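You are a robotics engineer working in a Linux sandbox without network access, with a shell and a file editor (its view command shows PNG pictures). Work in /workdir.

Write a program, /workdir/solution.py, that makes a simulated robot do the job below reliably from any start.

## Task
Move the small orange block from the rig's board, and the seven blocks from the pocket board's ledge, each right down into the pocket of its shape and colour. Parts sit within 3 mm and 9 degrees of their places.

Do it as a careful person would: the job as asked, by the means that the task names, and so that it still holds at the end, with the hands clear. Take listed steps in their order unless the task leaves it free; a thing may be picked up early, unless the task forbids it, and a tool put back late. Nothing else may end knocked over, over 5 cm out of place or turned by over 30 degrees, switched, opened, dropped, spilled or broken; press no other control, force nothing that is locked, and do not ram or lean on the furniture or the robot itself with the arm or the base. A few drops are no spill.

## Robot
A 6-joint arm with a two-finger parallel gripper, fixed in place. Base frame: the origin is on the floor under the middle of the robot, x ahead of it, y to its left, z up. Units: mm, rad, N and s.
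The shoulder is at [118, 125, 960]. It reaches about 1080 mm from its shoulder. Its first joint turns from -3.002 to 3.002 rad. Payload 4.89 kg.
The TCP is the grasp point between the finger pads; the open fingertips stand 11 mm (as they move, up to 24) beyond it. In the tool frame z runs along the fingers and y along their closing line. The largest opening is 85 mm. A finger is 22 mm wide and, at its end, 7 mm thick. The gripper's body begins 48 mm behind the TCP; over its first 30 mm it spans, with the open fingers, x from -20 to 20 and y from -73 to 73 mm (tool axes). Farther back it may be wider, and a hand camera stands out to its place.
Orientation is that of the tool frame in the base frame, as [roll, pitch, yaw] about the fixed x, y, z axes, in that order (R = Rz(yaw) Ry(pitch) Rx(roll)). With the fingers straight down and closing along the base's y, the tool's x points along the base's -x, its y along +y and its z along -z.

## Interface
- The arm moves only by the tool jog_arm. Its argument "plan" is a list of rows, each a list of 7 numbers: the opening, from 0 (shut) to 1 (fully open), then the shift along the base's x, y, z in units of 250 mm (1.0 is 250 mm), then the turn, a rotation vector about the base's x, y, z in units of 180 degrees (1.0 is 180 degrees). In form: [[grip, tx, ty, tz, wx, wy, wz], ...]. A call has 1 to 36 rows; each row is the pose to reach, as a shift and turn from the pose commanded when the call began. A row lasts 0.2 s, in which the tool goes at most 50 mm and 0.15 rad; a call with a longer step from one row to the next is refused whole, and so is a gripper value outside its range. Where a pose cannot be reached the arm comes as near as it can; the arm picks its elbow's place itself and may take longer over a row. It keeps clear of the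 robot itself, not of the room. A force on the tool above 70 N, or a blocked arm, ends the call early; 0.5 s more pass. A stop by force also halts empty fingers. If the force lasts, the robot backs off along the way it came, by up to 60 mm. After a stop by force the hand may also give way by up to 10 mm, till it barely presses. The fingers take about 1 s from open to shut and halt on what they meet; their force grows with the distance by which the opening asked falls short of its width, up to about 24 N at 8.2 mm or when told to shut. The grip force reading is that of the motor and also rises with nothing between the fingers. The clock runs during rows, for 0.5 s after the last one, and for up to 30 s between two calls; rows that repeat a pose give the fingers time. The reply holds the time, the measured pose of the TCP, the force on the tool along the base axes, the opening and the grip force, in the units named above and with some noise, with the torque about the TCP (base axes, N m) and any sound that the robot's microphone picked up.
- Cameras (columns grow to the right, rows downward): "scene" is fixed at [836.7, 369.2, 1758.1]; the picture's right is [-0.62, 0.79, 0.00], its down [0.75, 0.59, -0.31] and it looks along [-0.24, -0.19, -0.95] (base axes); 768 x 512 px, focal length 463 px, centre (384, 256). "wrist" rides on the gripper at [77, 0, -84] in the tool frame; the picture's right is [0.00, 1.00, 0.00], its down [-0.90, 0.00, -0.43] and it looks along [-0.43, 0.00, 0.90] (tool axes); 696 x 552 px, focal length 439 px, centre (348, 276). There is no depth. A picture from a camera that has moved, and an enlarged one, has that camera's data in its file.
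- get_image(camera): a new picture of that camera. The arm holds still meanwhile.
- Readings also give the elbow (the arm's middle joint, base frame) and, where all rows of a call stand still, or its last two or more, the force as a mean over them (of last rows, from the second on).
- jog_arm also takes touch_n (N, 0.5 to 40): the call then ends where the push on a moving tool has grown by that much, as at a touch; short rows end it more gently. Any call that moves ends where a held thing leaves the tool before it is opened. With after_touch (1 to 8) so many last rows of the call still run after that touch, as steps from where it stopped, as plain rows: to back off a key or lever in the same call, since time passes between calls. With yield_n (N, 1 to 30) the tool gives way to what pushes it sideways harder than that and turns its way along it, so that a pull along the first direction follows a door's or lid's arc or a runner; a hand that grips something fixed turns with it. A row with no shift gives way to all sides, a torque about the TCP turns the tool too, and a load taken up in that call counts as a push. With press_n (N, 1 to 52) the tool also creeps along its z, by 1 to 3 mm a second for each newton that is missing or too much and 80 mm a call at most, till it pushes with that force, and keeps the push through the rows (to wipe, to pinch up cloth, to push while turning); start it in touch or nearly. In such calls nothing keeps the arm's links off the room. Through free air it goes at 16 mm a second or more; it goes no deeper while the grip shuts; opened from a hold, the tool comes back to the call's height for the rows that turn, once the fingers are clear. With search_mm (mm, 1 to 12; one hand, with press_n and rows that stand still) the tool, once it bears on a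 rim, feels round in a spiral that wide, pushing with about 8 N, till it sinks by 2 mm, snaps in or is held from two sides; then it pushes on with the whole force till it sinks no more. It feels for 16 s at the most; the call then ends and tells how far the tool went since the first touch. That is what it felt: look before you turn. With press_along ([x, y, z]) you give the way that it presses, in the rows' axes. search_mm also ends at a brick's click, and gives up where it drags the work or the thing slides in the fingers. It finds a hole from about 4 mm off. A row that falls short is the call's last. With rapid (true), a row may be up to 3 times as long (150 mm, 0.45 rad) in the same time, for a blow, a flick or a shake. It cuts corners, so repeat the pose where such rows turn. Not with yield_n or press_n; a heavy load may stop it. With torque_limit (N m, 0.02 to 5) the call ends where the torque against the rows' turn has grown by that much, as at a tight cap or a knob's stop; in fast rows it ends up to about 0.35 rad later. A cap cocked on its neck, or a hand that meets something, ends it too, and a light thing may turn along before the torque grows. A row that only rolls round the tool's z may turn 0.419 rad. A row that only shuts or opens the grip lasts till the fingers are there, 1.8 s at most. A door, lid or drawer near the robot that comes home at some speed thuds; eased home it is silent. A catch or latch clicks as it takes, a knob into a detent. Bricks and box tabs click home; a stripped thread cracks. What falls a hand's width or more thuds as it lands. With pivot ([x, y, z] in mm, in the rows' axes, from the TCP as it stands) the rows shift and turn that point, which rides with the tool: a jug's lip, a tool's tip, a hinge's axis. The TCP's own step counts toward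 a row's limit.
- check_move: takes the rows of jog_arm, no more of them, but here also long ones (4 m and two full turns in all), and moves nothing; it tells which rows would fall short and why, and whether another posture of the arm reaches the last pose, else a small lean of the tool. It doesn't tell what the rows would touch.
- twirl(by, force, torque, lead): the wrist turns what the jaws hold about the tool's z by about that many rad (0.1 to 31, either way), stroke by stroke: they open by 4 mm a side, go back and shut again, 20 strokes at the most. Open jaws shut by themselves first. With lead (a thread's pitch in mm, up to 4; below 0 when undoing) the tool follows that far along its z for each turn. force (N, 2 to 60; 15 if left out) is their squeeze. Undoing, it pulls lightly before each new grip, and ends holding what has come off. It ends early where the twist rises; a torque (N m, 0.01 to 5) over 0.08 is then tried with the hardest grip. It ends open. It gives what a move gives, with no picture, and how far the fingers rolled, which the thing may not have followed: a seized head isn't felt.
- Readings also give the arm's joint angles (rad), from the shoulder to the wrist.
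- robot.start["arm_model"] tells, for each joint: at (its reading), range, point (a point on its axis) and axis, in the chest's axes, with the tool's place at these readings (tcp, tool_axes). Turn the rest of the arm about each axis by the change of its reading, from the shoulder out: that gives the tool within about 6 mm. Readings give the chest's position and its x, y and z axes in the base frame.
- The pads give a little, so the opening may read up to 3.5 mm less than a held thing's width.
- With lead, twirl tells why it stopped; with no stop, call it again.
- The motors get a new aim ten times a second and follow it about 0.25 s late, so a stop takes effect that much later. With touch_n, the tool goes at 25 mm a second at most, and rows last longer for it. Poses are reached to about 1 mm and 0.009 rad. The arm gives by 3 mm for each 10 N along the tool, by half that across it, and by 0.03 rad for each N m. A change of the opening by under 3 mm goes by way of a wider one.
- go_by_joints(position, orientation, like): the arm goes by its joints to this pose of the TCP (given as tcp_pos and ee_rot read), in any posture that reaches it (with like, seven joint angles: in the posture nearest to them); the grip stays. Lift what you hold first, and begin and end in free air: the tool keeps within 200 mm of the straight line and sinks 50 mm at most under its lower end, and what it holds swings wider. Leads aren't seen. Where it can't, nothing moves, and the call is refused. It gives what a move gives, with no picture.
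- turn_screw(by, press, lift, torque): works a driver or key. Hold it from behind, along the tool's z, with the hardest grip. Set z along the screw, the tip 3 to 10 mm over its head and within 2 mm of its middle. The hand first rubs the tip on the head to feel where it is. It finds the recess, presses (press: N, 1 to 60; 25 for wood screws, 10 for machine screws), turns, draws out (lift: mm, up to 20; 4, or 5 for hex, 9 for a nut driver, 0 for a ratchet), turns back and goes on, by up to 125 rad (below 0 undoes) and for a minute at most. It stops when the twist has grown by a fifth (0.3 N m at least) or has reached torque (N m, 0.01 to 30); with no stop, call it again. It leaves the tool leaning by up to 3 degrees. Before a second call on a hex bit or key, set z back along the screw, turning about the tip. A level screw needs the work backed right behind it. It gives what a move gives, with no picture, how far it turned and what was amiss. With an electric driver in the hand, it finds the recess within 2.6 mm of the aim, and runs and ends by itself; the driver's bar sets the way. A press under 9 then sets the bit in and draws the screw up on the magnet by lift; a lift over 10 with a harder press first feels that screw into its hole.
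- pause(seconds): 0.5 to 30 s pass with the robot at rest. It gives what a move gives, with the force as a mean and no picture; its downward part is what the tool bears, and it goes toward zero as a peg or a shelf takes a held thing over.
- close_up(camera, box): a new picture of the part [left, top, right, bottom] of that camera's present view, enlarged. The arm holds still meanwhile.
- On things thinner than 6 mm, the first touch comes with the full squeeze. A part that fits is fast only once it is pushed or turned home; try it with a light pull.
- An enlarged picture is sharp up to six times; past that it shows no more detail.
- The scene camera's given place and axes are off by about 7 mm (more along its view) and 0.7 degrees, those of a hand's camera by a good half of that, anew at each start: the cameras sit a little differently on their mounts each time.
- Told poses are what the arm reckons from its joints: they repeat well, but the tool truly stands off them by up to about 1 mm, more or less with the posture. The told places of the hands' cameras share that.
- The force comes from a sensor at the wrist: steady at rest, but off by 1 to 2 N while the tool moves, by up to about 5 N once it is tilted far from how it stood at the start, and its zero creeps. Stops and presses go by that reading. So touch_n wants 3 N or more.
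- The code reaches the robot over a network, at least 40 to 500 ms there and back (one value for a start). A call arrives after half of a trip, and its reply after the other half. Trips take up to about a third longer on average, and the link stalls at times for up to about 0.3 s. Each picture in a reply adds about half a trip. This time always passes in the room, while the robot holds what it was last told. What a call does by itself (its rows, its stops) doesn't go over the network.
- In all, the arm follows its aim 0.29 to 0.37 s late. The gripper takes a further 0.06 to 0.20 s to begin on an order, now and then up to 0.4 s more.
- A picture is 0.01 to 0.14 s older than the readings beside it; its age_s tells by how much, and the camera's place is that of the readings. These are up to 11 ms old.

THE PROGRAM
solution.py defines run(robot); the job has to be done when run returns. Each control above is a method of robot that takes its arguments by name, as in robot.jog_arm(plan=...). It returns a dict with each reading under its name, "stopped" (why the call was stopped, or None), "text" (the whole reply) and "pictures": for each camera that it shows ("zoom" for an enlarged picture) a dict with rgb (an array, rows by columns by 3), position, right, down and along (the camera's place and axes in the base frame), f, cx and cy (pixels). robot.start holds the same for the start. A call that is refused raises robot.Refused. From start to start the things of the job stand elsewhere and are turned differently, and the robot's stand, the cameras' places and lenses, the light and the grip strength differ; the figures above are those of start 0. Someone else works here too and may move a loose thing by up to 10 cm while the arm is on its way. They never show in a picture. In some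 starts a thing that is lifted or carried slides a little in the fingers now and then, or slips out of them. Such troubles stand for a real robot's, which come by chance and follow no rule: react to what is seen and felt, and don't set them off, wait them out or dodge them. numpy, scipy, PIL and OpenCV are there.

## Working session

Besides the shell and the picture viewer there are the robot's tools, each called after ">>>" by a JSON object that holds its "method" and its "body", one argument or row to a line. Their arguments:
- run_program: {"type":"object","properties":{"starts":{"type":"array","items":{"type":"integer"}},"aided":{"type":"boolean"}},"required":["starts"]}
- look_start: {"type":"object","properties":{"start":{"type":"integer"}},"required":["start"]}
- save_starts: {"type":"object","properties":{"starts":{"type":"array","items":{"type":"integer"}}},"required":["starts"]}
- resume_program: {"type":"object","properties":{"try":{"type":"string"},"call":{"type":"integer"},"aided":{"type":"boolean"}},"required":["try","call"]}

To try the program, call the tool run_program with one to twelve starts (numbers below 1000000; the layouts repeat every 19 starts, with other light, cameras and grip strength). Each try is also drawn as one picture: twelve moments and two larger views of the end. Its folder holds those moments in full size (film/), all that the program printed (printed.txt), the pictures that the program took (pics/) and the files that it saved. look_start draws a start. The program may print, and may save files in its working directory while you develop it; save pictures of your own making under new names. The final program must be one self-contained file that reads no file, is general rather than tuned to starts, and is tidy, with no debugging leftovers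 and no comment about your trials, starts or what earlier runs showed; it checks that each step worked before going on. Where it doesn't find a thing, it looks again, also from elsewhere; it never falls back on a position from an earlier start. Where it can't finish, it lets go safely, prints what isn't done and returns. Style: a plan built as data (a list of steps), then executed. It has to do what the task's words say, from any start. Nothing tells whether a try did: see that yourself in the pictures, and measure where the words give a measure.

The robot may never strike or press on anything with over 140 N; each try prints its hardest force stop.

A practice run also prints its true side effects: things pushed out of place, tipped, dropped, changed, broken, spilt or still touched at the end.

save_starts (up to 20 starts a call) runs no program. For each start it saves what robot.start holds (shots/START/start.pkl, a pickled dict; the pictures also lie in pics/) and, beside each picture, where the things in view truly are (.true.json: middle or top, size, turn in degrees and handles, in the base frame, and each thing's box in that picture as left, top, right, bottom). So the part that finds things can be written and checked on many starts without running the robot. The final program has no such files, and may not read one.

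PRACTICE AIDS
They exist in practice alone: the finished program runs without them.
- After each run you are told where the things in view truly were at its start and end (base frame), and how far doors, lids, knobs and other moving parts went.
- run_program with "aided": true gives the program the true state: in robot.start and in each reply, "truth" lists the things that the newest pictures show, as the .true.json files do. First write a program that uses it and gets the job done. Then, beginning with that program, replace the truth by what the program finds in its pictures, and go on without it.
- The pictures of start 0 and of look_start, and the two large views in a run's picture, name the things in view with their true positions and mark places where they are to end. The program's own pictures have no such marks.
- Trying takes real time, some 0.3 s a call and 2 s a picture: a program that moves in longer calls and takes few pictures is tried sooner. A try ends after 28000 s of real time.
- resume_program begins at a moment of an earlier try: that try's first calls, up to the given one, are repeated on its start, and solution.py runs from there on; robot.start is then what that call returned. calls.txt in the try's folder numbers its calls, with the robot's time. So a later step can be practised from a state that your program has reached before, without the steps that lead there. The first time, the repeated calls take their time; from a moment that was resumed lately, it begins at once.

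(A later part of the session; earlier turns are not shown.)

```bash
cd /workdir && cat src/c_board.py src/e_kin.py src/f_world.py
```

```text
# ---------------------------------------------------------------- pictures

def sample(image, uv):
    out = cv2.remap(image, uv.reshape(len(uv), -1, 2).astype(np.float32), None, cv2.INTER_LINEAR,
                    borderMode=cv2.BORDER_REPLICATE)
    return out.reshape(uv.shape[:-1] + image.shape[2:])


class View:
    """A picture with its camera; mount corrects the camera's told place."""

    def __init__(self, picture, mount=np.eye(4)):
        self.rgb, self.f = picture["rgb"], float(picture["f"])
        self.centre = np.array([picture["cx"], picture["cy"]]) - 0.5
        self.size = np.array(self.rgb.shape[1::-1])
        u, _, v = np.linalg.svd(np.column_stack([picture["right"], picture["down"], picture["along"]]))
        self.told = pose(u @ v, picture["position"])
        self.T = self.told @ mount
        self.log = np.log(self.rgb.astype(np.float32) + 10)
        self.fingers = []

    @property
    def eye(self):
        return self.T[:3, 3]

    def project(self, X, T=None):
        T = self.T if T is None else T
        Y = (np.asarray(X) - T[:3, 3]) @ T[:3, :3]
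        return self.centre + self.f * Y[..., :2] / np.maximum(Y[..., 2:], 1.0)

    def ray(self, uv):
        return unit(level((np.asarray(uv) - self.centre) / self.f, 1.0) @ self.T[:3, :3].T)

    def at_height(self, uv, z):
        ray = self.ray(uv)
        return self.eye + ray * (z - self.eye[2]) / np.minimum(ray[..., 2:], -1e-3)

    def scale(self, X):
        """Pixels to the millimetre at the point X."""
        return self.f / max((X - self.eye) @ self.T[:3, 2], 1.0)

    def shows(self, uv, margin=3):
        return np.all((uv > margin) & (uv < self.size - 1 - margin), -1)

    def from_above(self, T, width, height, step):
        """The plane z = 0 of the frame T, as seen from straight above."""
        x, y = np.meshgrid(*[(np.arange(int(n / step)) + 0.5) * step - n / 2 for n in (width, height)])
        image = cv2.GaussianBlur(self.rgb, (0, 0), max(0.3, 0.4 * step * self.scale(T[:3, 3])))
        return sample(image, self.project(apply(T, np.stack([x, y, 0 * x], -1))))


def peaks(strength, offsets):
    """The place, between the samples, and the height of each row's maximum."""
    rows = np.arange(len(strength))
    i = np.clip(strength.argmax(1), 1, len(offsets) - 2)
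    a, b, c = strength[rows, i - 1], strength[rows, i], strength[rows, i + 1]
    part = np.clip((a - c) / np.minimum(2 * (a - 2 * b + c), -1e-9), -1, 1)
    return offsets[i] + part * (offsets[1] - offsets[0]), b


# ---------------------------------------------------------------- the pocket board

def board_drawing(step):
    size, fine = np.array([220, 100]), 4
    image = np.full((*(size[::-1] / step).astype(int) * fine, 3), WOOD, np.uint8)
    for shape in SHAPES:
        for width, colour in ((RIM_WIDTH, shape.paint), (LEAD_IN, [v // 2 for v in WOOD])):
            xy = apply(shape.pocket, level(grown(shape.outline, width)))[:, :2]
            pixels = xy / step * fine + np.array(image.shape[1::-1]) / 2 - 0.5
            cv2.fillPoly(image, [np.round(pixels * 16).astype(np.int32)], colour, shift=4)
    return cv2.resize(image, None, fx=1 / fine, fy=1 / fine, interpolation=cv2.INTER_AREA)


def match_board(view, near, width, height, step):
    """The best place for the board's drawing in a patch round the pose near, and its likeness."""
    drawing = board_drawing(step)
    likeness = cv2.matchTemplate(view.from_above(near, width, height, step), drawing, cv2.TM_CCOEFF_NORMED)
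    _, best, _, corner = cv2.minMaxLoc(np.nan_to_num(likeness, posinf=0))
    middle = (np.array(corner) + np.array(drawing.shape[1::-1]) / 2) * step - (width / 2, height / 2)
    return best, near @ pose(None, (*middle, 0))


def search_board(view, heights):
    """Looks for the board in the whole picture, at any turn and at these heights."""
    def attempt(middle, z, yaw, span, step):
        return match_board(view, flat_pose(*view.at_height(middle, z)[:2], z, yaw), span, span, step)

    found = [attempt(view.centre, z, yaw, 1400, 4.0) for z in heights for yaw in deg(np.arange(0, 360, 6))]
    found = sorted(found, key=lambda f: -f[0])[:6]
    found = [attempt(view.project(T[:3, 3]), T[2, 3] + dz, yaw_of(T) + turned, 280, 2.0)
             for _, T in found for dz in range(-40, 41, 20) for turned in deg(np.arange(-4, 4.1, 2))]
    return max(found, key=lambda f: f[0])


def rim_marks():
    """Points on the outer edges of the painted rims, the way outward, and the step in colour there."""
    points, outward, steps = [], [], []
    for shape in SHAPES:
        ring = apply(shape.pocket, level(grown(shape.outline, RIM_WIDTH)))
        for a, b in zip(ring, np.roll(ring, -1, 0)):
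            middles, along = pieces(a, b, 2.5)
            inner = slice(1, -1) if len(middles) > 3 else slice(None)
            points += list(middles[inner])
            outward += list(np.cross(unit(along[inner]), UP))
        steps += [np.log(np.add(WOOD, 10) / np.add(shape.paint, 10))] * (len(points) - len(steps))
    return np.array(points), np.array(outward), np.array(steps)


RIM_POINTS, RIM_OUTWARD, RIM_STEPS = rim_marks()


def rim_edges(view, board, reach):
    """The rim marks that the picture shows: board points, pixels, and normals in mm a pixel."""
    uv = view.project(apply(board, RIM_POINTS))
    along = unit(view.project(apply(board, RIM_POINTS + np.cross(UP, RIM_OUTWARD))) - uv)
    across = along[:, ::-1] * (1, -1)
    scale = np.sum((view.project(apply(board, RIM_POINTS + RIM_OUTWARD)) - uv) * across, 1, keepdims=True)
    offsets = np.arange(-reach, reach + 0.01, 0.1)
    image = cv2.GaussianBlur(view.log, (0, 0), max(0.6, 0.2 * np.median(np.abs(scale))))
    colours = sample(image, uv[:, None] + offsets[:, None] * (across * scale)[:, None])
    profile = np.einsum("psc,pc->ps", colours, RIM_STEPS / np.sum(RIM_STEPS ** 2, 1, keepdims=True))
    offset, step = peaks(profile[:, 6:] - profile[:, :-6], offsets[3:-3])
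    good = (step > 0.12) & (step < 1.5) & view.shows(uv)
    return RIM_POINTS[good], (uv + offset[:, None] * across * scale)[good], (across / scale)[good]


def rim_errors(view, camera, board, edges):
    points, pixels, normals = edges
    return np.sum((view.project(apply(board, points), camera) - pixels) * normals, 1)


def trace_rims(view, board):
    """Follows the rims from a rough pose of the board; gives the edges that agree, or None."""
    for reach in (4.0, 2.5, 1.2):
        edges = rim_edges(view, board, reach)
        if len(edges[0]) < 0.3 * len(RIM_POINTS):
            return None
        fit = least_squares(lambda d: rim_errors(view, view.T, nudged(board, d), edges), np.zeros(6),
                            loss="cauchy", f_scale=reach / 8, x_scale=[1, 1, 1, 0.01, 0.01, 0.01])
        board = nudged(board, fit.x)
    good = np.abs(fit.fun) < 0.35
    return tuple(part[good] for part in edges) if good.sum() > 0.45 * len(RIM_POINTS) else None


def calibrate(sightings, board):
    """The hand camera's mount and the board's pose from (view, edges) pairs, and the typical error."""
    def errors(x):
        mount, T = nudged(np.eye(4), x[:6]), flat_pose(*x[6:])
        return np.concatenate([rim_errors(view, view.told @ mount, T, edges) for view, edges in sightings])

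    fit = least_squares(errors, [0] * 6 + [*board[:3, 3], yaw_of(board)], loss="soft_l1", f_scale=0.3,
                        x_scale="jac")
    return nudged(np.eye(4), fit.x[:6]), flat_pose(*fit.x[6:]), np.median(np.abs(fit.fun))


def wood_colour(view, board):
    strip = level(np.dstack(np.meshgrid(np.arange(-100, 101, 4), (-4, 0, 4))).reshape(-1, 2))
    return np.median(sample(view.log, view.project(apply(board, strip))), 0)


def rig_corner(view, near):
    """The front right corner of the rig's board, where its wood ends against the table, and the contrast there."""
    right, front = np.zeros((2, 150, 110), np.float32)
    right[5:, -10:-5], right[5:, -5:], front[5:10, :-5], front[:5, :-5] = 1 / 725, -1 / 725, 1 / 525, -1 / 525
    found = []
    for yaw in deg(np.arange(-10, 10.1, 0.5)):
        patch = near @ flat_pose(0, 0, 0, yaw) @ pose(None, (-50, 70, 0))
        warmth = np.log(view.from_above(patch, 220, 250, 1.0) + np.float32(10)) @ np.float32([2, 0, -1])
        steps = [cv2.matchTemplate(warmth, edge, cv2.TM_CCORR).clip(0) for edge in (right, front)]
        _, best, _, (x, y) = cv2.minMaxLoc(np.sqrt(steps[0] * steps[1]))
        found.append((best, patch @ pose(None, (x - 5, y - 120, 0))))
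    return max(found, key=lambda f: f[0])


# ---------------------------------------------------------------- the arm's geometry

CAMERA = np.array([76.8, 0.0, -84.4])
FULL_OPENING, PAD = 85.0, 11.0


def hand_turn(azimuth, pitch=0.0):
    """Fingers down with the camera toward azimuth; a positive pitch raises the camera."""
    c, s = np.cos(azimuth), np.sin(azimuth)
    return np.array([[c, s, 0], [s, -c, 0], [0, 0, -1.0]]) @ turn([0, pitch, 0])


def looking_at(target, reach, azimuth, pitch, off):
    """The hand's pose in which the camera has the target at this reach, at the angle off from the tool's axis."""
    R = hand_turn(azimuth, pitch)
    return pose(R, target - R @ (CAMERA + reach * np.array([-np.sin(off), 0, np.cos(off)])))


def tip_reach(opening):
    """How far the fingertips stand beyond the TCP; they swing on parallel links."""
    return np.sqrt(57.5 ** 2 - (opening / 2 - 5.5) ** 2) - 33.0


def finger_boxes(opening):
    """The fingers as (x0, x1, y0, y1, z0, z1) in the tool's frame."""
    tip, y = tip_reach(opening), opening / 2
    parts = ((PAD, 7, 8, 0), (PAD, 13.5, 47, 8), (13.5, 27, 62, 47))
    return [(-x, x, *sorted((side * y, side * (y + thick))), tip - back, tip - front)
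            for x, thick, back, front in parts for side in (1, -1)]


def finger_solids(T, opening):
    return [Solid("finger", T, rectangle(*box[:4]), *box[4:]) for box in finger_boxes(opening)]


@lru_cache(None)
def hand_balls(opening):
    """Balls that cover the edges of the hand with a margin: middles in the tool's frame, and radii."""
    def wires(box, spacing):
        corners = np.array([(x, y, z) for x in box[:2] for y in box[2:4] for z in box[4:]], float)
        return np.vstack([corners] + [pieces(corners[i], corners[i | bit], spacing)[0]
                                      for i in range(8) for bit in (1, 2, 4) if not i & bit])

    links = min(73, opening / 2 + 35)
    body = [(-20, 20, -links, links, -62, -45), (-20, 20, -73, 73, -95, -62),
            (-56, -31, -17, 17, -132, -88), (38, 100, -15, 15, -135, -88)]
    groups = [(wires(box, 4.0), 1.8) for box in finger_boxes(opening)] + [(wires(box, 12.0), 6.0) for box in body]
    groups += [(np.vstack([level(arc(38, 0, 340, 18), z) for z in range(-75, -200, -30)]), 8.0)]
    return np.vstack([g[0] for g in groups]), np.concatenate([np.full(len(p), r) for p, r in groups])


class Kinematics:
    """The arm in its elbow-up posture. The roll is the last joint's angle."""

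    def __init__(self, start):
        model = start["arm_model"]
        points, axes = np.array(model["point"], float), np.array(model["axis"], float)
        self.base = start["chest position"] + points[0]
        self.links = sum(np.linalg.norm(np.cross(points[b] - points[a], axes[1])) for a, b in ((1, 3), (3, 4)))
        self.offset = (points[5] - points[0]) @ axes[1]
        self.neck = np.linalg.norm(np.cross(points[6] - points[5], axes[6]))
        self.length = (model["tcp"] - points[5]) @ axes[6]
        self.roll_limit = np.abs(model["range"][6]).min()

    def wrist(self, p, z):
        """The wrist's centre, the arm plane's normal and the axis of the last joint but one."""
        centre = p - self.length * z
        x, y, _ = centre - self.base
        swing = np.arctan2(y, x) - np.arcsin(min(1.0, self.offset / np.hypot(x, y)))
        side = np.array([-np.sin(swing), np.cos(swing), 0.0])
        return centre, side, unit(np.cross(z, side))

    def roll(self, T):
        axis = self.wrist(T[:3, 3], T[:3, 2])[2]
        return np.arctan2(axis @ T[:3, 1], -axis @ T[:3, 0])

    def with_roll(self, p, z, roll):
        x = turn(z * roll) @ -self.wrist(p, z)[2]
        return pose(np.column_stack([x, np.cross(z, x), z]), p)

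    def joints_at_wrist(self, T):
        """The middles of the three housings at the wrist."""
        centre, side, axis = self.wrist(T[:3, 3], T[:3, 2])
        return np.array([centre, centre - self.neck * axis, centre - self.neck * axis - self.offset * side])

    def reaches(self, T, spare=12.0, spare_roll=0.1):
        side = self.wrist(T[:3, 3], T[:3, 2])[1]
        stretch = np.linalg.norm(self.joints_at_wrist(T)[2] - self.base)
        return (250 < stretch < self.links - spare and abs(side @ T[:3, 2]) < 0.88
                and abs(self.roll(T)) < self.roll_limit - spare_roll)

    def leg(self, A, B, step):
        """Poses on the straight way from A to B that keep the last joint in its range; B is the last."""
        first, last = [np.r_[T[:3, 3], T[:3, 2], self.roll(T)] for T in (A, B)]
        count = int(np.ceil(max(distance(A, B) / step, abs(last[6] - first[6]) / 0.14, 1)))
        while True:
            poses = [self.with_roll(x[:3], unit(x[3:6]), x[6]) for x in np.linspace(first, last, count + 1)]
            turned = max(np.arccos(min(1, (np.sum(a[:3, :3] * b[:3, :3]) - 1) / 2)) for a, b in zip(poses, poses[1:]))
            if turned < 0.14:
                return poses[1:]
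            count = int(count * turned / 0.14) + 1

    def inward(self, p):
        """The azimuth from the point p to the robot."""
        return np.arctan2(self.base[1] - p[1], self.base[0] - p[0])


# ---------------------------------------------------------------- what stands on the bench

def bench_parts(board):
    """The pocket board and the fittings round it."""
    def box(name, x0, x1, y0, y1, high, low=TABLE_Z - 40):
        return Solid(name, board, rectangle(x0, x1, y0, y1), low, high)

    def tray(x0, x1, y0, y1):
        walls = [(x0, x0 + 4, y0, y1), (x1 - 4, x1, y0, y1), (x0, x1, y0, y0 + 4), (x0, x1, y1 - 4, y1)]
        return [box("tray", x0, x1, y0, y1, TABLE_Z + 2)] + [box("wall", *wall, 11) for wall in walls]

    return [box("table", -900, 900, -345, 500, TABLE_Z), box("ledge", -276, 108, -104, -52, LEDGE_Z),
            box("board", -112, 112, -52, 52, 0), *tray(-204, -130, -36, 73), *tray(-281, -207, -36, 73),
            box("scale", 125, 292, -32, 190, 3), box("goods", -560, -410, -110, 10, 8),
            box("console", -800, -540, 30, 230, 75), box("gauges", 350, 640, -50, 10, 25)]


def rig_parts(corner):
    """The inspection rig, from the front right corner of its board's top."""
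    def box(name, x0, x1, y0, y1, high, low=0.0):
        return Solid(name, corner, rectangle(x0, x1, y0, y1), low, high)

    sideways = corner @ pose(np.array([[0, 0, 1], [1, 0, 0], [0, 1, 0.0]]))
    return [box("rig", -360, 0, 0, 290, 0, -5), box("plinth", -335, -113, 7, 277, 0, TABLE_Z - RIG_Z),
            box("plate", -191, -47, 97, 187, 12), box("loom", -99, -23, 132, 277, 32),
            box("light box", -360, -193, 17, 287, 27),
            Solid("chute", sideways, [(4, 0), (11, 0), (67, 57), (60, 66), (2, 4)], -200, -115),
            box("mast", -460, -338, 57, 287, 427), box("boom", -400, -238, 57, 247, 427, 302)]


FLOORS = ("rig", "scale", "board", "ledge", "tray", "table")
Lead = namedtuple("Lead", "doubt point")


class World:
    """The fittings, the poses of the blocks that were measured, and leads to where the others may be."""

    def __init__(self, board, corner):
        self.board, self.corner = board, inv(board) @ corner
        self.poses, self.leads = {}, {shape: [] for shape in SHAPES}

    @property
    def fittings(self):
        return bench_parts(self.board) + rig_parts(self.board @ self.corner)

    def solids(self, but=None):
        return self.fittings + [shape.solid(T) for shape, T in self.poses.items() if shape is not but]

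    def obstacles(self, but=None):
        guesses = [Solid("guess", pose(None, leads[0].point), arc(21, 0, 315, 8), -14, 16)
                   for shape, leads in self.leads.items() if leads and shape is not but and shape not in self.poses]
        return Obstacles(self.solids(but) + guesses)

    def landing(self, line):
        """Where a line, given as a point for each height, first meets a block's middle, and on what."""
        floors = [s for s in self.fittings if s.name in FLOORS]
        for floor in sorted(floors, key=lambda s: -s.high[2]):
            point = line(floor.high[2] + HEIGHT / 2)
            if floor.gaps(point - UP * HEIGHT / 2) < 3:
                return point, floor.name
        return point, None

    def bears(self, shape, T):
        """Whether a block could rest at T: it touches something and is not sunk into a floor."""
        wires, solids = apply(T, shape.wires), self.solids(shape)
        over_board = any(s.name == "board" and s.gaps(T[:3, 3] - UP * 16) < 0 for s in solids)
        floors = Obstacles([s for s in solids if s.name in FLOORS and not (over_board and s.name in ("board", "ledge"))])
        return floors.room(wires, 0.0) > -3.5 and Obstacles(solids).room(wires, 0.0) < 3

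    def under(self, point):
        return self.landing(partial(level, point))[0]

    def seat_error(self, shape, T):
        """How far a block at T is from its seat: sideways, upward (mm) and in tilt (rad)."""
        off = T[:3, 3] - (self.board @ shape.seat)[:3, 3]
        return np.linalg.norm(off[:2]), off[2], tilt(T)

    def is_seated(self, shape):
        return shape in self.poses and np.all(np.abs(self.seat_error(shape, self.poses[shape])) < (2.5, 1.6, deg(5)))
```

```bash
cd /workdir && cat src/d_blocks.py
```

```text
# ---------------------------------------------------------------- blocks in pictures

OPPONENTS = np.array([[1, -1, 0], [0, 1, -1], [1 / 3, 1 / 3, 1 / 3]], np.float32)
CONTRAST = OPPONENTS * np.array([[1.2], [0.8], [1.0]], np.float32)


def tint_distance(tints, stretch):
    a, b = np.array(stretch, np.float32)
    part = np.clip((tints - a) @ (b - a) / np.sum((b - a) ** 2), 0, 1)
    return np.linalg.norm(tints - a - part[..., None] * (b - a), axis=-1)


def surroundings(image, scale):
    """The median over 80 mm round each pixel."""
    small = cv2.resize(image, None, fx=0.4 / scale, fy=0.4 / scale, interpolation=cv2.INTER_AREA)
    levels = np.pad(np.clip((small - small.min()) * 60, 0, 255).astype(np.uint8), 16, "reflect")
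    return cv2.resize(cv2.medianBlur(levels, 33)[16:-16, 16:-16] / np.float32(60) + small.min(), image.shape[::-1])


def colour_votes(log, wood, scale):
    """For each block a map from -1 (not its colour) to 1 (its colour); scale is in pixels a millimetre."""
    tints = (log - wood) @ OPPONENTS[:2].T
    distances = np.array([tint_distance(tints, shape.tint or PLAIN_TINT) for shape in SHAPES])
    votes = {}
    for i, shape in enumerate(SHAPES):
        others = np.minimum(np.delete(distances, i, 0).min(0), 0.45)
        votes[shape.name] = np.tanh((others - distances[i]) / 0.1)
    blue, warmth = log[..., 2], tints[..., 1]
    brighter, colder = blue - surroundings(blue, scale), surroundings(warmth, scale) - warmth
    pale = np.maximum(np.tanh((brighter - 0.13) / 0.1), 0.45 * np.tanh(np.minimum(colder - 0.15, brighter + 0.3) / 0.06))
    pale = np.minimum(pale, np.tanh((-0.12 - warmth) / 0.05))
    votes["white"] = np.minimum(votes["white"], np.maximum(pale, -0.15))
    return votes


def colour_spots(view, wood, z):
    """Block-sized patches of each block's colour as (pixel, area in square mm), for things near the height z."""
    scale = view.scale(view.at_height(view.centre, z))
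    votes = colour_votes(cv2.GaussianBlur(view.log, (0, 0), 1.0), wood, scale)
    free = np.ones(view.log.shape[:2], np.uint8)
    for finger in view.fingers:
        cv2.fillConvexPoly(free, cv2.convexHull(view.project(finger.corners).astype(np.int32)), 0)
    free = cv2.erode(free, np.ones((9, 9)))
    disc = cv2.getStructuringElement(cv2.MORPH_ELLIPSE, (int(6 * scale) | 1,) * 2)
    spots = {}
    for name, vote in votes.items():
        _, _, stats, middles = cv2.connectedComponentsWithStats(
            cv2.morphologyEx((vote > 0.46) * free, cv2.MORPH_OPEN, disc))
        areas = [s[cv2.CC_STAT_AREA] / view.scale(view.at_height(m, z)) ** 2 for s, m in zip(stats, middles)]
        spots[name] = [(m, a) for m, a in zip(middles[1:], areas[1:]) if 90 < a < 2600]
    return spots


class Evidence:
    """What one picture says about one block near a point. The solids may hide parts of it."""

    SCALE, SIZE = 2.0, 192

    def __init__(self, view, shape, near, wood, solids=()):
        self.view, self.shape = view, shape
        self.scale = view.scale(near)
        self.zoom = self.SCALE / self.scale
        self.origin = view.project(near) - self.SIZE / 2 / self.zoom
        grid = self.origin + np.dstack(np.meshgrid(*[np.arange(self.SIZE)] * 2)) / self.zoom
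        log = sample(cv2.GaussianBlur(view.log, (0, 0), max(0.6, 0.35 * self.scale)), grid)
        front = view.eye + view.ray(grid[::2, ::2]) * (np.linalg.norm(near - view.eye) - 17)
        self.solids = [s for s in [*solids, *view.fingers]
                       if s.hides(view.eye, front[::4, ::4]).any() or s.gaps(near) < 30]
        hidden = sum((s.hides(view.eye, front) for s in self.solids), np.zeros(front.shape[:2]))
        seen = (view.shows(grid) & (np.kron(hidden, np.ones((2, 2))) == 0)).astype(np.float32)
        votes = colour_votes(log, wood, self.SCALE)
        other = np.max([vote for name, vote in votes.items() if name != shape.name], 0)
        self.vote = np.maximum(votes[shape.name], np.where(other > 0, -0.3, -1)).astype(np.float32) * seen
        lines, field = self.lines(log) * seen[..., None], self.field(self.vote)
        self.maps = {blur: np.dstack([cv2.GaussianBlur(lines, (0, 0), blur * self.SCALE) * 2.5 * blur * self.SCALE,
                                      field]).astype(np.float32) for blur in (2.2, 1.0, 0.5)}
        self.sharp = cv2.GaussianBlur(view.log @ CONTRAST.T, (0, 0), max(0.7, 0.18 * self.scale))
        self.coarse, self.fine = shape.edges(4.0), shape.edges(2.0)

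    @staticmethod
    def lines(log):
        """Thin edges, each as its strength (up to 1) times the unit vector of its doubled direction."""
        image = log @ CONTRAST.T
        gx, gy = [cv2.Sobel(image, cv2.CV_32F, *d) / 8 for d in ((1, 0), (0, 1))]
        doubled = np.dstack([np.sum(gx * gx - gy * gy, -1), np.sum(2 * gx * gy, -1)])
        strength = np.linalg.norm(doubled, axis=-1)
        way = np.arctan2(doubled[..., 1], doubled[..., 0]) / 2
        grid, step = np.dstack(np.meshgrid(*map(np.arange, strength.shape))), np.dstack([np.cos(way), np.sin(way)])
        crest = (strength >= sample(strength, grid + step)) & (strength > sample(strength, grid - step))
        return doubled * (crest / (strength + 0.018 ** 2))[..., None]

    @staticmethod
    def field(vote):
        """A vector field whose flow out of any outline is the sum of the votes inside it."""
        vote = cv2.GaussianBlur(vote, (0, 0), 1.5)
        return np.dstack([np.cumsum(vote, 1) - vote / 2, np.cumsum(vote, 0) - vote / 2]) / 2

    def middle(self):
        """The pixel in the middle of the nearest patch of the block's colour."""
        grid = np.dstack(np.meshgrid(*[np.arange(self.SIZE)] * 2))
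        middle = np.full(2, self.SIZE / 2)
        for radius in (30, 24, 24):
            weight = np.maximum(self.vote, 0) * (np.linalg.norm(grid - middle, axis=-1) < radius * self.SCALE) + 1e-9
            middle = np.tensordot(weight, grid, 2) / weight.sum()
        return self.origin + middle / self.zoom

    def scores(self, R, p, blur):
        """How well each of many poses explains the picture's edges and colours."""
        middles, vectors, left, right, sharp = self.coarse
        view, camera = self.view, self.view.T[:3, :3]
        facing = np.einsum("hij,hi->hj", R, view.eye - p) @ self.shape.normals.T > self.shape.offsets
        outline = facing[:, left].astype(np.float32) - facing[:, right]
        shown = (outline != 0) | (facing[:, left] & sharp)
        M = (camera.T @ R).astype(np.float32)
        Y = M @ middles.T.astype(np.float32) + ((p - view.eye) @ camera).astype(np.float32)[..., None]
        D = M @ vectors.T.astype(np.float32)
        xy, f = Y[:, :2] / Y[:, 2:], np.float32(view.f * self.zoom)
        dx, dy = ((D[:, :2] - xy * D[:, 2:]) * f / Y[:, 2:]).transpose(1, 0, 2)
        pixels = xy.transpose(0, 2, 1) * f + ((view.centre - self.origin) * self.zoom).astype(np.float32)
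        cos2, sin2, flow_x, flow_y = sample(self.maps[blur], pixels).transpose(2, 0, 1)
        length = np.hypot(dx, dy) + 1e-6
        on_edge = np.minimum(((dy * dy - dx * dx) * cos2 - 2 * dx * dy * sin2) / length, length) - 0.25 * length
        inside = -np.sum(outline * (flow_x * dy - flow_y * dx), 1)
        return np.sum(shown * on_edge, 1) / (150 * self.SCALE) + inside / (800 * self.SCALE ** 2)

    def contour(self, T):
        """Points on the block's visible edges, bevels allowed for: points, ways along, lengths, on the outline."""
        middles, vectors, left, right, sharp = self.fine
        shape, eye = self.shape, apply(inv(T), self.view.eye)
        facing = shape.normals @ eye > shape.offsets
        a, b = shape.normals[left], shape.normals[right]
        outline = facing[left] != facing[right]
        bevel_shown = np.sum((a + b) * (eye - middles), 1) > 0
        to_left = np.where(outline, facing[left] != bevel_shown, 0.5)[:, None]
        points = middles - BEVEL * (vectors[:, 2:] == 0) * (to_left * b + (1 - to_left) * a)
        keep = (outline | (facing[left] & sharp)) & self.view.shows(self.view.project(apply(T, points)), 8)
        for solid in self.solids:
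            keep &= ~solid.hides(self.view.eye, apply(T, points) + UP * 0.7)
        return points[keep], vectors[keep], outline[keep]

    def measure(self, T, reach):
        """The picture's edges next to the contour: points, pixels, normals in mm a pixel, weights, lengths."""
        points, vectors, outline = self.contour(T)
        if len(points) == 0:
            return np.zeros((0, 3)), np.zeros((0, 2)), np.zeros((0, 2)), np.zeros(0), np.zeros(0)
        uv = self.view.project(apply(T, points))
        along = (self.view.project(apply(T, points + vectors)) - uv) / self.scale
        across = unit(along)[:, ::-1] * (1, -1)
        offsets = np.arange(-reach - 0.3, reach + 0.31, 0.1)
        probe = uv[:, None] + offsets[:, None] * across[:, None] * self.scale
        profile = sum(sample(self.sharp, probe + k * self.scale * along[:, None]) for k in (-0.4, -0.2, 0, 0.2, 0.4))
        step = np.linalg.norm(profile[:, 6:] - profile[:, :-6], axis=-1) / 5
        offsets = offsets[3:-3]
        crest = np.pad((step[:, 1:-1] >= step[:, :-2]) & (step[:, 1:-1] >= step[:, 2:]), ((0, 0), (1, 1)))
        best = (crest * np.sqrt(step) * np.exp(-0.5 * (offsets / reach) ** 2)).argmax(1)
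        offset, strength = peaks(step * (np.abs(np.arange(len(offsets)) - best[:, None]) <= 1), offsets)
        weight = crest.any(1) * strength ** 2 / (strength ** 2 + 0.04 ** 2)
        lengths = np.linalg.norm(along, axis=1) * np.where(outline, 1, 0.5)
        return points, uv + offset[:, None] * across * self.scale, across / self.scale, weight, lengths


class Prior:
    """An expected pose, and how far off it may be along (mm) and about (rad) the given axes."""

    def __init__(self, T, spread, axes=np.eye(3)):
        both = np.kron(np.eye(2), axes)
        self.T, self.root, self.stiffness = T, both * spread, both / np.square(spread) @ both.T

    def offsets(self, R, p):
        return np.concatenate([p - self.T[:3, 3], rotvec(R @ self.T[:3, :3].T)], -1)


def refine(evidence, T, prior=None):
    """Moves the pose onto the pictures' edges. Gives it with the share of its edges that were found."""
    prior = prior or Prior(T, [20, 20, 20, 0.5, 0.5, 0.5])
    for reach in (2.0, 1.4, 1.0, 0.8):
        found = [e.measure(T, reach) for e in evidence]
        weight, lengths = [np.concatenate([f[k] for f in found]) for k in (3, 4)]

        def errors(T):
            return np.concatenate([np.sum((e.view.project(apply(T, f[0])) - f[1]) * f[2], 1)
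                                   for e, f in zip(evidence, found)])

        for _ in range(3):
            error = errors(T)
            J = np.column_stack([(errors(nudged(T, d)) - error) / 1e-4 for d in np.eye(6) * 1e-4])
            w = weight * lengths / (1 + (error / (0.25 * reach)) ** 2)
            pull = prior.stiffness @ prior.offsets(T[:3, :3], T[:3, 3])
            T = nudged(T, -np.linalg.solve(J.T @ (J * w[:, None]) + prior.stiffness, J.T @ (w * error) + pull))
    return T, np.sum(weight * lengths * np.exp(-(errors(T) / 0.45) ** 4)) / max(lengths.sum(), 60 * len(evidence))


def all_turns(shape):
    """Turns of a block: standing, lying on each side, and a coarser net of all the rest."""
    def net(axes, step):
        spins = Rotation.from_rotvec(np.outer(np.arange(0, 2 * np.pi / shape.symmetry, deg(step)), UP)).as_matrix()
        return [turn(unit(np.cross(UP, axis)) * angle(UP, axis)) @ spin for axis in axes for spin in spins]

    height = (np.arange(90) + 0.5) / 90
    around = np.arange(90) * np.pi * (3 - np.sqrt(5))
    axes = np.column_stack([np.sqrt(1 - height ** 2) * np.cos(around), np.sqrt(1 - height ** 2) * np.sin(around), height])
    sides = shape.normals[:max(1, len(shape.outline) // shape.symmetry)]
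    lying = [turn(UP * yaw) @ np.array([UP, np.cross(UP, n), -n]) for n in sides for yaw in deg(np.arange(0, 360, 10))]
    return np.array(net([UP], 5) * 6 + lying + net(axes, 15))


def crossing(evidence, near):
    """Where the lines of sight to the block's colour meet, drawn a little toward the point near."""
    A, b = np.eye(3) * 0.004, near * 0.004
    for e in evidence:
        ray = e.view.ray(e.middle())
        across = np.eye(3) - np.outer(ray, ray)
        A, b = A + across, b + across @ e.view.eye
    return np.linalg.solve(A, b)


Fit = namedtuple("Fit", "T score share")


def search(evidence, R, p, sizes, prior=None):
    """Improves many poses by random steps of these sizes, then refines the best."""
    random = np.random.default_rng(0)
    shape = evidence[0].shape

    def scores(R, p, blur):
        total = np.concatenate([sum(e.scores(R[i:i + 2000], p[i:i + 2000], blur) for e in evidence)
                                for i in range(0, len(p), 2000)]) / len(evidence)
        if prior:
            off = prior.offsets(R, p)
            total -= 0.01 * np.sum(off @ prior.stiffness * off, 1)
        return total

    def distinct(R, p, score, count):
        marks = (R @ shape.corners.T + p[..., None]).transpose(0, 2, 1) @ PROBES.T
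        marks, kept = marks.max(1), []
        for i in np.argsort(-score)[:40 * count]:
            if len(kept) < count and (not kept or np.abs(marks[kept] - marks[i]).max(1).min() > 2.0):
                kept.append(i)
        return R[kept], p[kept]

    score = scores(R, p, 2.2)
    for k, size in enumerate(sizes):
        R, p = distinct(R, p, score, max(8, 60 >> (k // 2)))
        count = 1500 // len(p)
        steps = random.normal(size=(len(p), count, 6)) * size * random.random((len(p), count, 2)).repeat(3, 2)
        steps = steps @ prior.root.T / 12 if prior else steps / (1, 1, 1, 14, 14, 14)
        steps[:, 0] = 0
        turns = Rotation.from_rotvec(steps[..., 3:].reshape(-1, 3)).as_matrix()
        R, p = turns @ R.repeat(count, 0), (p[:, None] + steps[..., :3]).reshape(-1, 3)
        score = scores(R, p, 2.2 if size > 2.5 else 1.0)
        best = score.reshape(-1, count).argmax(1) + np.arange(0, len(p), count)
        R, p, score = R[best], p[best], score[best]
    fits = [refine(evidence, pose(*start), prior) for start in zip(*distinct(R, p, score, 6))]
    score = scores(np.array([T[:3, :3] for T, _ in fits]), np.array([T[:3, 3] for T, _ in fits]), 0.5)
    best = np.argmax(score + [share for _, share in fits])
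    return Fit(fits[best][0], score[best], fits[best][1])


PROBES = unit([(x, y, z) for x in (-1, 0, 1) for y in (-1, 0, 1) for z in (-1, 0, 1) if x or y or z])


def fit_block(evidence, near):
    """The pose of a block that may stand, lean or lie anywhere close to the point near."""
    R = np.tile(all_turns(evidence[0].shape), (2, 1, 1))
    starts = np.array([crossing(evidence, near), near])
    p = starts[(np.arange(len(R)) >= len(R) / 2) * 1] + np.random.default_rng(0).normal(size=(len(R), 3)) * 1.5
    return search(evidence, R, p, (6, 5, 4, 3, 2.5, 2, 1.5, 1))


def fit_expected(evidence, prior):
    """The pose of a block that should be about where the prior has it."""
    steps = np.random.default_rng(0).normal(size=(1500, 6)) @ prior.root.T * np.linspace(0, 1.5, 1500)[:, None]
    R = Rotation.from_rotvec(steps[:, 3:]).as_matrix() @ prior.T[:3, :3]
    return search(evidence, R, prior.T[:3, 3] + steps[:, :3], (5, 3, 2, 1), prior)
```

```bash
cd /workdir && cat src/g_grasp.py src/h_arm.py; cat dev/lib.py dev/t11.py dev/sub.py
```

```text
# ---------------------------------------------------------------- grasps and ways

Grasp = namedtuple("Grasp", "T width cost")
Stance = namedtuple("Stance", "T opening outside cost")
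Move = namedtuple("Move", "shape start grasp pick goal place")
MOST_TILT, MOST_ROLL, BACK_OFF = deg(62), deg(36), 36.0
PICK_PLAYS, POCKET_PLAYS, TABLE_PLAYS = (9, 6, 4, 2.5), (5, 3.5, 2.5), (8, 5, 3)


@lru_cache(None)
def side_grasps(shape, into_pocket):
    """Poses of the hand, in the block's frame, that pinch its sides from the upper end."""
    if into_pocket:
        choices = list(product((0, 10, 20, 30, 35, 40), (12, 10.5, 9, 7.5, 6), (0, 2, 4)))
    else:
        choices = list(product((0, 20, 40, 48, 55, 62), (8, 12, 16), (-12, -10, -8, -6, -3, 0, 3, 6)))
    grasps = []
    for direction, cost in shape.pinches.items():
        across = np.array([np.cos(deg(direction)), np.sin(deg(direction)), 0])
        sideways = np.cross(across, UP)
        depth, side = level(shape.outline) @ across, level(shape.outline) @ sideways
        faces = [side[np.abs(depth - end) < 0.3] for end in (depth.min(), depth.max())]
        first, last = max(f.min() for f in faces), min(f.max() for f in faces)
        middle, width = (across * (depth.min() + depth.max()) + sideways * (first + last)) / 2, np.ptp(depth)
        beside, under = np.meshgrid(np.linspace(-0.5, 0.5, 9) * np.clip(last - first, 0, 2 * PAD - 1), np.arange(0.5, 27))
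        for pitch, low, ahead in choices:
            c, s = np.cos(deg(pitch)), np.sin(deg(pitch))
            covered = ((np.abs((beside - ahead) * c - (under - low) * s) < PAD)
                       & ((beside - ahead) * s + (under - low) * c < 0))
            length, breadth = covered.sum(0).max(), covered.any(0).mean()
            if length < 6 or breadth < 0.3 or ahead and not pitch or into_pocket and low + PAD * s > 12.8:
                continue
            price = (cost + 3 * max(0, 14 - length) + 15 * (1 - breadth) + 0.3 * abs(ahead)
                     + (0.5 if into_pocket else 0.1) * pitch)
            for sign, way in product((1, -1), (1, -1) if pitch else (1,)):
                R = np.column_stack([-sign * sideways, sign * across, -UP]) @ turn([0, way * deg(pitch), 0])
                tip = middle + UP * (HEIGHT / 2 - low) - way * sign * ahead * sideways
                grasps.append(Grasp(pose(R, tip - R[:, 2] * tip_reach(width)), width, price))
    return grasps


@lru_cache(None)
def end_grasps():
    """Poses of the hand, in the block's frame, that pinch its two ends."""
    turns = [np.column_stack([np.cross(sign * UP, z), sign * UP, z])
             for z in level(arc(1, 0, 350, 36)) for sign in (1, -1)]
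    return [Grasp(pose(R, R[:, 2] * (beyond - tip_reach(HEIGHT))), HEIGHT, 10 - 2 * beyond)
            for R in turns for beyond in (5, 1, -3)]


class Planner:
    """Chooses grasps, views and ways that are in reach and keep clear of everything but one block."""

    def __init__(self, arm, world, shape=None):
        self.arm, self.kinematics, self.world, self.shape = arm, arm.kinematics, world, shape
        self.obstacles = world.obstacles(shape)

    def room(self, T, opening, load=None):
        """The gap round the hand at T, and round the block if that is held at the pose load."""
        if not self.kinematics.reaches(T):
            return -np.inf
        points, radii = hand_balls(round(opening))
        gap = min(self.obstacles.room(apply(T, points), radii),
                  self.obstacles.room(self.kinematics.joints_at_wrist(T), 62.0))
        return gap if load is None else min(gap, self.obstacles.room(apply(T @ load, self.shape.wires), 0.0))

    def way_out(self, T, opening, load=None):
        """A pose straight away from T, to which the hand gets without touching anything."""
        ways = [-T[:3, 2], unit(UP - T[:3, 2]), UP]
        for way in ways if load is None else ways[::-1]:
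            steps = np.linspace(BACK_OFF, 0, 6, endpoint=False)
            if all(self.room(shifted(T, way * d), opening) > 0 for d in steps) and (load is None or all(
                    self.obstacles.room(apply(shifted(T, way * d) @ load, self.shape.wires), 0.0) > -7 + d / 4
                    for d in steps)):
                return shifted(T, way * BACK_OFF)

    def stance(self, T, width, plays):
        """The opening at which the hand comes to T or leaves it; plays are the gaps to try, the best first."""
        if self.room(T, width) > 0:
            for rank, play in enumerate(plays):
                room = self.room(T, width + 2 * play)
                outside = self.way_out(T, width + 2 * play) if room > 0 else None
                if outside is not None:
                    return Stance(T, width + 2 * play, outside, 4 * rank + 3 * max(0, 3 - room))

    def best_move(self, T, grasps, goals, plays):
        """The cheapest move of the block at T; goals(grasp) gives the block's possible goals with their costs."""
        options = []
        for start in (T, T @ END_OVER_END):
            hands = start @ np.array([grasp.T for grasp in grasps])
            lean, roll = np.arccos(np.clip(-hands[:, 2, 2], -1, 1)), np.abs(np.arcsin(hands[:, 2, 1].clip(-1, 1)))
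            options += [(grasps[i].cost + 25 * lean[i] ** 2 + 40 * roll[i], start, grasps[i])
                        for i in np.flatnonzero((lean < MOST_TILT) & (roll < MOST_ROLL))]
        best, least = None, np.inf
        for cost, start, grasp in sorted(options, key=lambda option: option[0]):
            if cost >= least:
                break
            hand = start @ grasp.T
            pick = self.stance(hand, grasp.width, PICK_PLAYS)
            if pick is None or self.way_out(hand, grasp.width, inv(grasp.T)) is None:
                continue
            roll = self.kinematics.roll(hand)
            cost += pick.cost + 0.5 * abs(roll)
            for extra, goal in sorted(((extra + abs(self.kinematics.roll(goal @ grasp.T) - roll), goal)
                                       for extra, goal in goals(grasp)), key=lambda option: option[0]):
                if cost + extra >= least:
                    break
                place = self.stance(goal @ grasp.T, grasp.width, plays)
                if place and cost + extra + place.cost < least and self.kinematics.reaches(shifted(place.T, UP * 45)):
                    best, least = Move(self.shape, start, grasp, pick, goal, place), cost + extra + place.cost
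        return best

    def into_pocket(self, T):
        seats = [(0, self.world.board @ self.shape.seat @ twin) for twin in self.shape.twins]
        if tilt(T) < deg(50):
            return self.best_move(T, side_grasps(self.shape, True), lambda grasp: seats, POCKET_PLAYS)

    def free_places(self, near):
        """The nearest points on the open table that are well away from the other blocks."""
        grid = apply(self.world.board, [(x, y, TABLE_Z) for x in range(-200, 161, 40) for y in (-170, -210, -250)])
        room = np.array([self.obstacles.room(point[None] + UP * 22, 0.0, 22.0) for point in grid])
        others = [T[:3, 3] for shape, T in self.world.poses.items() if shape is not self.shape]
        crowd = sum(np.maximum(0, 110 - np.linalg.norm(grid - point, axis=1)) for point in others)
        return grid[np.argsort(np.linalg.norm(grid - near, axis=1) + 5 * crowd + 100 * (22 - room))[:2]]

    def on_table(self, rests, near):
        """Goals for best_move that put the block on the table in one of these turns."""
        places = self.free_places(near)

        def goals(grasp):
            found = []
            for R in rests:
                hand = R @ grasp.T[:3, :3]
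                if -hand[2, 2] > np.cos(MOST_TILT + 0.01) and abs(hand[2, 1]) < np.sin(MOST_ROLL):
                    found += [(25 * angle(hand[:, 2], -UP) ** 2 + 5 * k,
                               pose(turn(UP * yaw) @ R, place - UP * self.shape.bottom(pose(R))))
                              for k, place in enumerate(places) for yaw in deg(np.arange(0, 360, 45))]
            return found
        return goals

    def stand_up(self, T):
        return self.best_move(T, side_grasps(self.shape, False), self.on_table([np.eye(3)], T[:3, 3]), TABLE_PLAYS)

    def roll_over(self, T):
        """Lays a block on the open table, on a side from which it can be stood up."""
        sides, rests = self.shape.normals[:-2], []
        for side in sides[::max(1, len(sides) // 6)]:
            R = np.array([UP, np.cross(UP, side), -side])
            lying = pose(R, self.free_places(T[:3, 3])[0] - UP * self.shape.bottom(pose(R)))
            if any(self.stand_up(nudged(lying, [0, 0, 0, 0, 0, yaw])) for yaw in (0, np.pi / 2)):
                rests += [turn([lean, 0, 0]) @ R for lean in deg([0, -20, 20])]
        return self.best_move(T, end_grasps(), self.on_table(rests, T[:3, 3]), TABLE_PLAYS)

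    def resting_place(self, T, load):
        """Where a block that is held badly can be left: standing if the hand can do that, else as it is."""
        grasp = Grasp(inv(load), self.arm.holding, 0)
        for rests in ([np.eye(3)], [(T @ load)[:3, :3]]):
            goals = self.on_table(rests, T[:3, 3])(grasp)
            for _, goal in sorted(goals, key=lambda g: g[0] + np.linalg.norm(rotvec(g[1][:3, :3] @ (T @ load)[:3, :3].T))):
                if self.stance(goal @ grasp.T, grasp.width, TABLE_PLAYS):
                    return goal
        raise Trouble("there is no place to leave it")

    def views(self, target, reach, count, swing=0.0):
        """Poses of the hand that show the target well, from directions far apart."""
        solids = [s for s in self.world.solids(self.shape) if s.gaps(target) > 0]
        marks, inward = target + 9 * PROBES + UP * 3, self.kinematics.inward(target)
        options = []
        for azimuth, pitch, off in product(range(-150, 151, 30), (0, -10, -20, -30, 15, 30), (28, 14)):
            T = looking_at(target, reach, inward + deg(azimuth) + swing, deg(pitch), deg(off))
            ray = unit(target - apply(T, CAMERA))
            if self.kinematics.reaches(T, 20):
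                hidden = np.any([s.hides(target - reach * ray, marks) for s in solids], 0).mean()
                cost = 0.1 * abs(abs(azimuth) - 30 * (count > 1)) + 0.3 * abs(pitch) + 0.4 * abs(off - pitch - 28)
                options.append((cost + 0.3 * (28 - off) + 60 * hidden, T, ray))
        chosen = []
        for _, T, ray in sorted(options, key=lambda option: option[0]):
            if all(angle(ray, other) > deg(24) for _, other in chosen) and self.room(T, FULL_OPENING) >= 12:
                chosen.append((T, ray))
                if len(chosen) == count:
                    break
        roll = self.kinematics.roll
        return sorted((T for T, _ in chosen), key=lambda T: abs(roll(T) - roll(self.arm.aim)))

    def way_to(self, goal, load=None):
        """Poses to pass on the way from where the hand is to the goal."""
        start, opening = self.arm.aim, self.arm.opening
        ends = [(T, min(10, self.room(T, opening, load)) - 1) for T in (start, goal)]

        def slack(stops):
            least = np.inf
            for a, b in zip([start] + stops, stops + [goal]):
                for T in self.kinematics.leg(a, b, 12.0)[:-1]:
                    need = min([10] + [room for end, room in ends if distance(T, end) < 40])
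                    least = min(least, self.room(T, opening, load) - need)
                    if least < -8:
                        return least
            return least

        top = max(start[2, 3], goal[2, 3])
        home = pose(hand_turn(self.kinematics.inward(self.world.board[:3, 3])), apply(self.world.board, (0, -100, 150)))
        routes = [[]] if abs(start[2, 3] - goal[2, 3]) < 15 or load is None else []
        for lift in (0, 20, 45, 80, 130):
            routes.append([shifted(T, UP * (top + lift - T[2, 3])) for T in (start, goal) if top + lift > T[2, 3] + 1])
            routes.append([shifted(T, -T[:3, 2] * (lift + 20)) for T in (start, goal)])
            routes.append([routes[-1][0], shifted(home, UP * lift), routes[-1][1]] if lift > 40 else routes[-1][:1])
        best, most = None, -8
        for stops in routes:
            spare = slack(stops)
            if spare > most:
                best, most = stops, spare
            if most >= 0:
                break
        if best is None:
            raise Trouble("there is no free way for the hand")
        return best + [goal]

    def go(self, goal, load=None):
        for T in self.way_to(goal, load):
            self.arm.move(T, 45.0 if load is None else 30.0)


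# ---------------------------------------------------------------- moving and taking pictures

class Arm:
    """The robot's calls. Poses are in the frame in which the hand camera's place is told."""

    def __init__(self, robot):
        self.robot, self.reading = robot, robot.start
        self.kinematics = Kinematics(robot.start)
        self.opening = min(FULL_OPENING, robot.start["width"])
        self.mount, self.bias, self.holding = np.eye(4), np.zeros(3), None
        self.aim = self.T

    @property
    def T(self):
        return pose(Rotation.from_euler("xyz", self.reading["ee_rot"]).as_matrix(), self.reading["tcp_pos"] + self.bias)

    @property
    def width(self):
        return self.reading["width"]

    def send(self, poses, **options):
        """Runs one row for each pose; tells whether the call ran to its end."""
        rows = [[self.opening / FULL_OPENING, *(T[:3, 3] - self.aim[:3, 3]) / 250,
                 *rotvec(T[:3, :3] @ self.aim[:3, :3].T) / np.pi] for T in poses]
        try:
            self.reading = self.robot.jog_arm(plan=np.array(rows).tolist(), **options)
        except self.robot.Refused as refusal:
            raise Trouble(f"a move was refused: {refusal}")
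        if self.reading["stopped"]: print("      stop:", self.reading["stopped"], self.reading["width"], self.reading.get("sound"))  # dev
        self.aim = self.T if self.reading["stopped"] else poses[-1]
        if self.holding and self.width < self.holding / 2:
            raise Trouble("the block left the fingers")
        return not self.reading["stopped"]

    def move(self, goal, step=45.0):
        """A straight move through free air."""
        path = self.kinematics.leg(self.aim, goal, step) + [goal]
        for first in range(0, len(path), 36):
            if not self.send(path[first:first + 36]):
                raise Trouble("a move was stopped: " + self.reading["stopped"])
        if distance(self.T, goal) > 6:
            raise Trouble("the hand did not get where it was sent")

    def creep(self, shift, touch, step):
        """A slow shift that ends at a touch of so many newtons; tells whether it touched."""
        count = int(np.clip(np.ceil(np.linalg.norm(shift) / step), 1, 35))
        path = [shifted(self.aim, shift * k / count) for k in range(1, count + 1)]
        return not self.send(path + path[-1:], touch_n=touch)

    def grip(self, opening):
        self.holding, self.opening = None, float(np.clip(opening, 0, FULL_OPENING))
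        self.send([self.aim] * 2)

    def picture(self, target=None, zoom=3.0):
        """A picture from the hand's camera; with a target, an enlarged one round that point."""
        if target is None:
            picture = self.robot.get_image(camera="wrist")["pictures"]["wrist"]
        else:
            whole = View(self.robot.start["pictures"]["wrist"])
            camera = self.T @ self.lens @ self.mount
            half = whole.size / 2 / zoom
            middle = np.clip(whole.project(target, camera), half, whole.size - half)
            box = np.round(np.r_[middle - half, middle + half]).astype(int).tolist()
            picture = self.robot.close_up(camera="wrist", box=box)["pictures"]["zoom"]
        view = View(picture, self.mount)
        change = view.told[:3, 3] - apply(self.T, CAMERA)
        self.bias, self.aim = self.bias + change, shifted(self.aim, change)
        view.fingers = finger_solids(self.T, max(self.width, self.holding or 0) + 0.6)
        return view

    @property
    def lens(self):
        start = self.robot.start
        hand = Rotation.from_euler("xyz", start["ee_rot"]).as_matrix()
        return pose(hand.T @ View(start["pictures"]["wrist"]).told[:3, :3], CAMERA)
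import pickle, time, glob, sys, json, os
sys.path.insert(0,'/workdir/dev')
from show import mont
for _f in sorted(glob.glob('/workdir/src/*.py')): exec(compile(open(_f).read(),_f,'exec'))
np.set_printoptions(suppress=True, precision=2, linewidth=170)
DATA={1:'runs/005_start1',**{s:f'runs/006_start{s}' for s in (17,2,5,8,9,11,16,18,13,10)}}
def load(s): return pickle.load(open('/workdir/'+DATA[s]+'/log.pkl','rb'))
# offline planner test on the 19 layouts from truth
from lib import *
class R: Refused=Exception
def setup(s):
    st=pickle.load(open(f'/workdir/shots/{s}/start.pkl','rb')); r=R(); r.start=st; arm=Arm(r)
    f=f'/workdir/dev/w{s}.pkl'
    if not os.path.exists(f):
        v=View(st['pictures']['scene']); B=search_board(v,[777])[1]; C=rig_corner(v,B@pose(None,(-50,90,RIG_Z)))[1]; pickle.dump((B,C),open(f,'wb'))
    return arm,pickle.load(open(f,'rb'))
if __name__=='__main__':
  for s in [int(a) for a in sys.argv[1:]] or DATA:
    arm,_=setup(s); D=load(s); B=D['board']; wood=wood_colour(View(D['log'][1]['pic'],D['mount']),B)
    f=f'/workdir/dev/p{s}.pkl'
    if not os.path.exists(f):
        C=rig_corner(View(D['log'][7]['pic'],D['mount']),B@pose(None,(-50,90,RIG_Z)))[1]; P={}
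        for sh in SHAPES:
            near=np.array([t for t in D['truth'] if sh.name in t['name'] and 'block' in t['name']][0]['centre'])
            P[sh.name]=fit_block([Evidence(View(l['pic'],D['mount']),sh,near,wood,World(B,C).solids()) for l in D['log'] if l['tag']==sh.name],near).T
        pickle.dump((C,P),open(f,'wb'))
    C,P=pickle.load(open(f,'rb')); W=World(B,C); W.poses={sh:P[sh.name] for sh in SHAPES}
    print('start',s,(inv(B)@C)[:2,3])
    for sh in sorted(SHAPES,key=lambda sh:tilt(W.poses[sh])>.2):
      for k in range(3):
        t0=time.time(); pl=Planner(arm,W,sh); T=W.poses[sh]; nv=len(pl.views(T[:3,3],180,2)); t1=time.time()
        for kind in ('into_pocket','stand_up','roll_over'):
            m=getattr(pl,kind)(T)
            if m: break
        if not m: print('  ',sh.name,'NO MOVE',time.time()-t0); break
        lean=lambda H:np.degrees(np.arcsin(H[2,0])).round()
        if kind!='into_pocket' or m.grasp.cost>7 or m.pick.cost>0 or m.place.cost>4 or nv<2:
            print('  ',sh.name,kind,f'views {nv} w{m.grasp.width:.0f} cost {m.grasp.cost:.0f} pick open {m.pick.opening-m.grasp.width:.0f} c{m.pick.cost:.0f} pitch {lean(m.pick.T)} roll {np.degrees(np.arcsin(m.pick.T[2,1])):.0f} place open {m.place.opening-m.grasp.width:.0f} c{m.place.cost:.0f} pitch {lean(m.place.T)} t {t1-t0:.2f} {time.time()-t1:.2f}')
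        W.poses[sh]=m.goal
        if kind=='into_pocket': break
def sub(p,*pairs):
    s=open(p).read()
    for a,b in pairs:
        assert a in s,(p,a)
        s=s.replace(a,b)
    open(p,'w').write(s)
def between(p,a,b,new):
    s=open(p).read(); i=s.index(a); j=s.index(b,i) if b else len(s)
    open(p,'w').write(s[:i]+new+s[j:])
```

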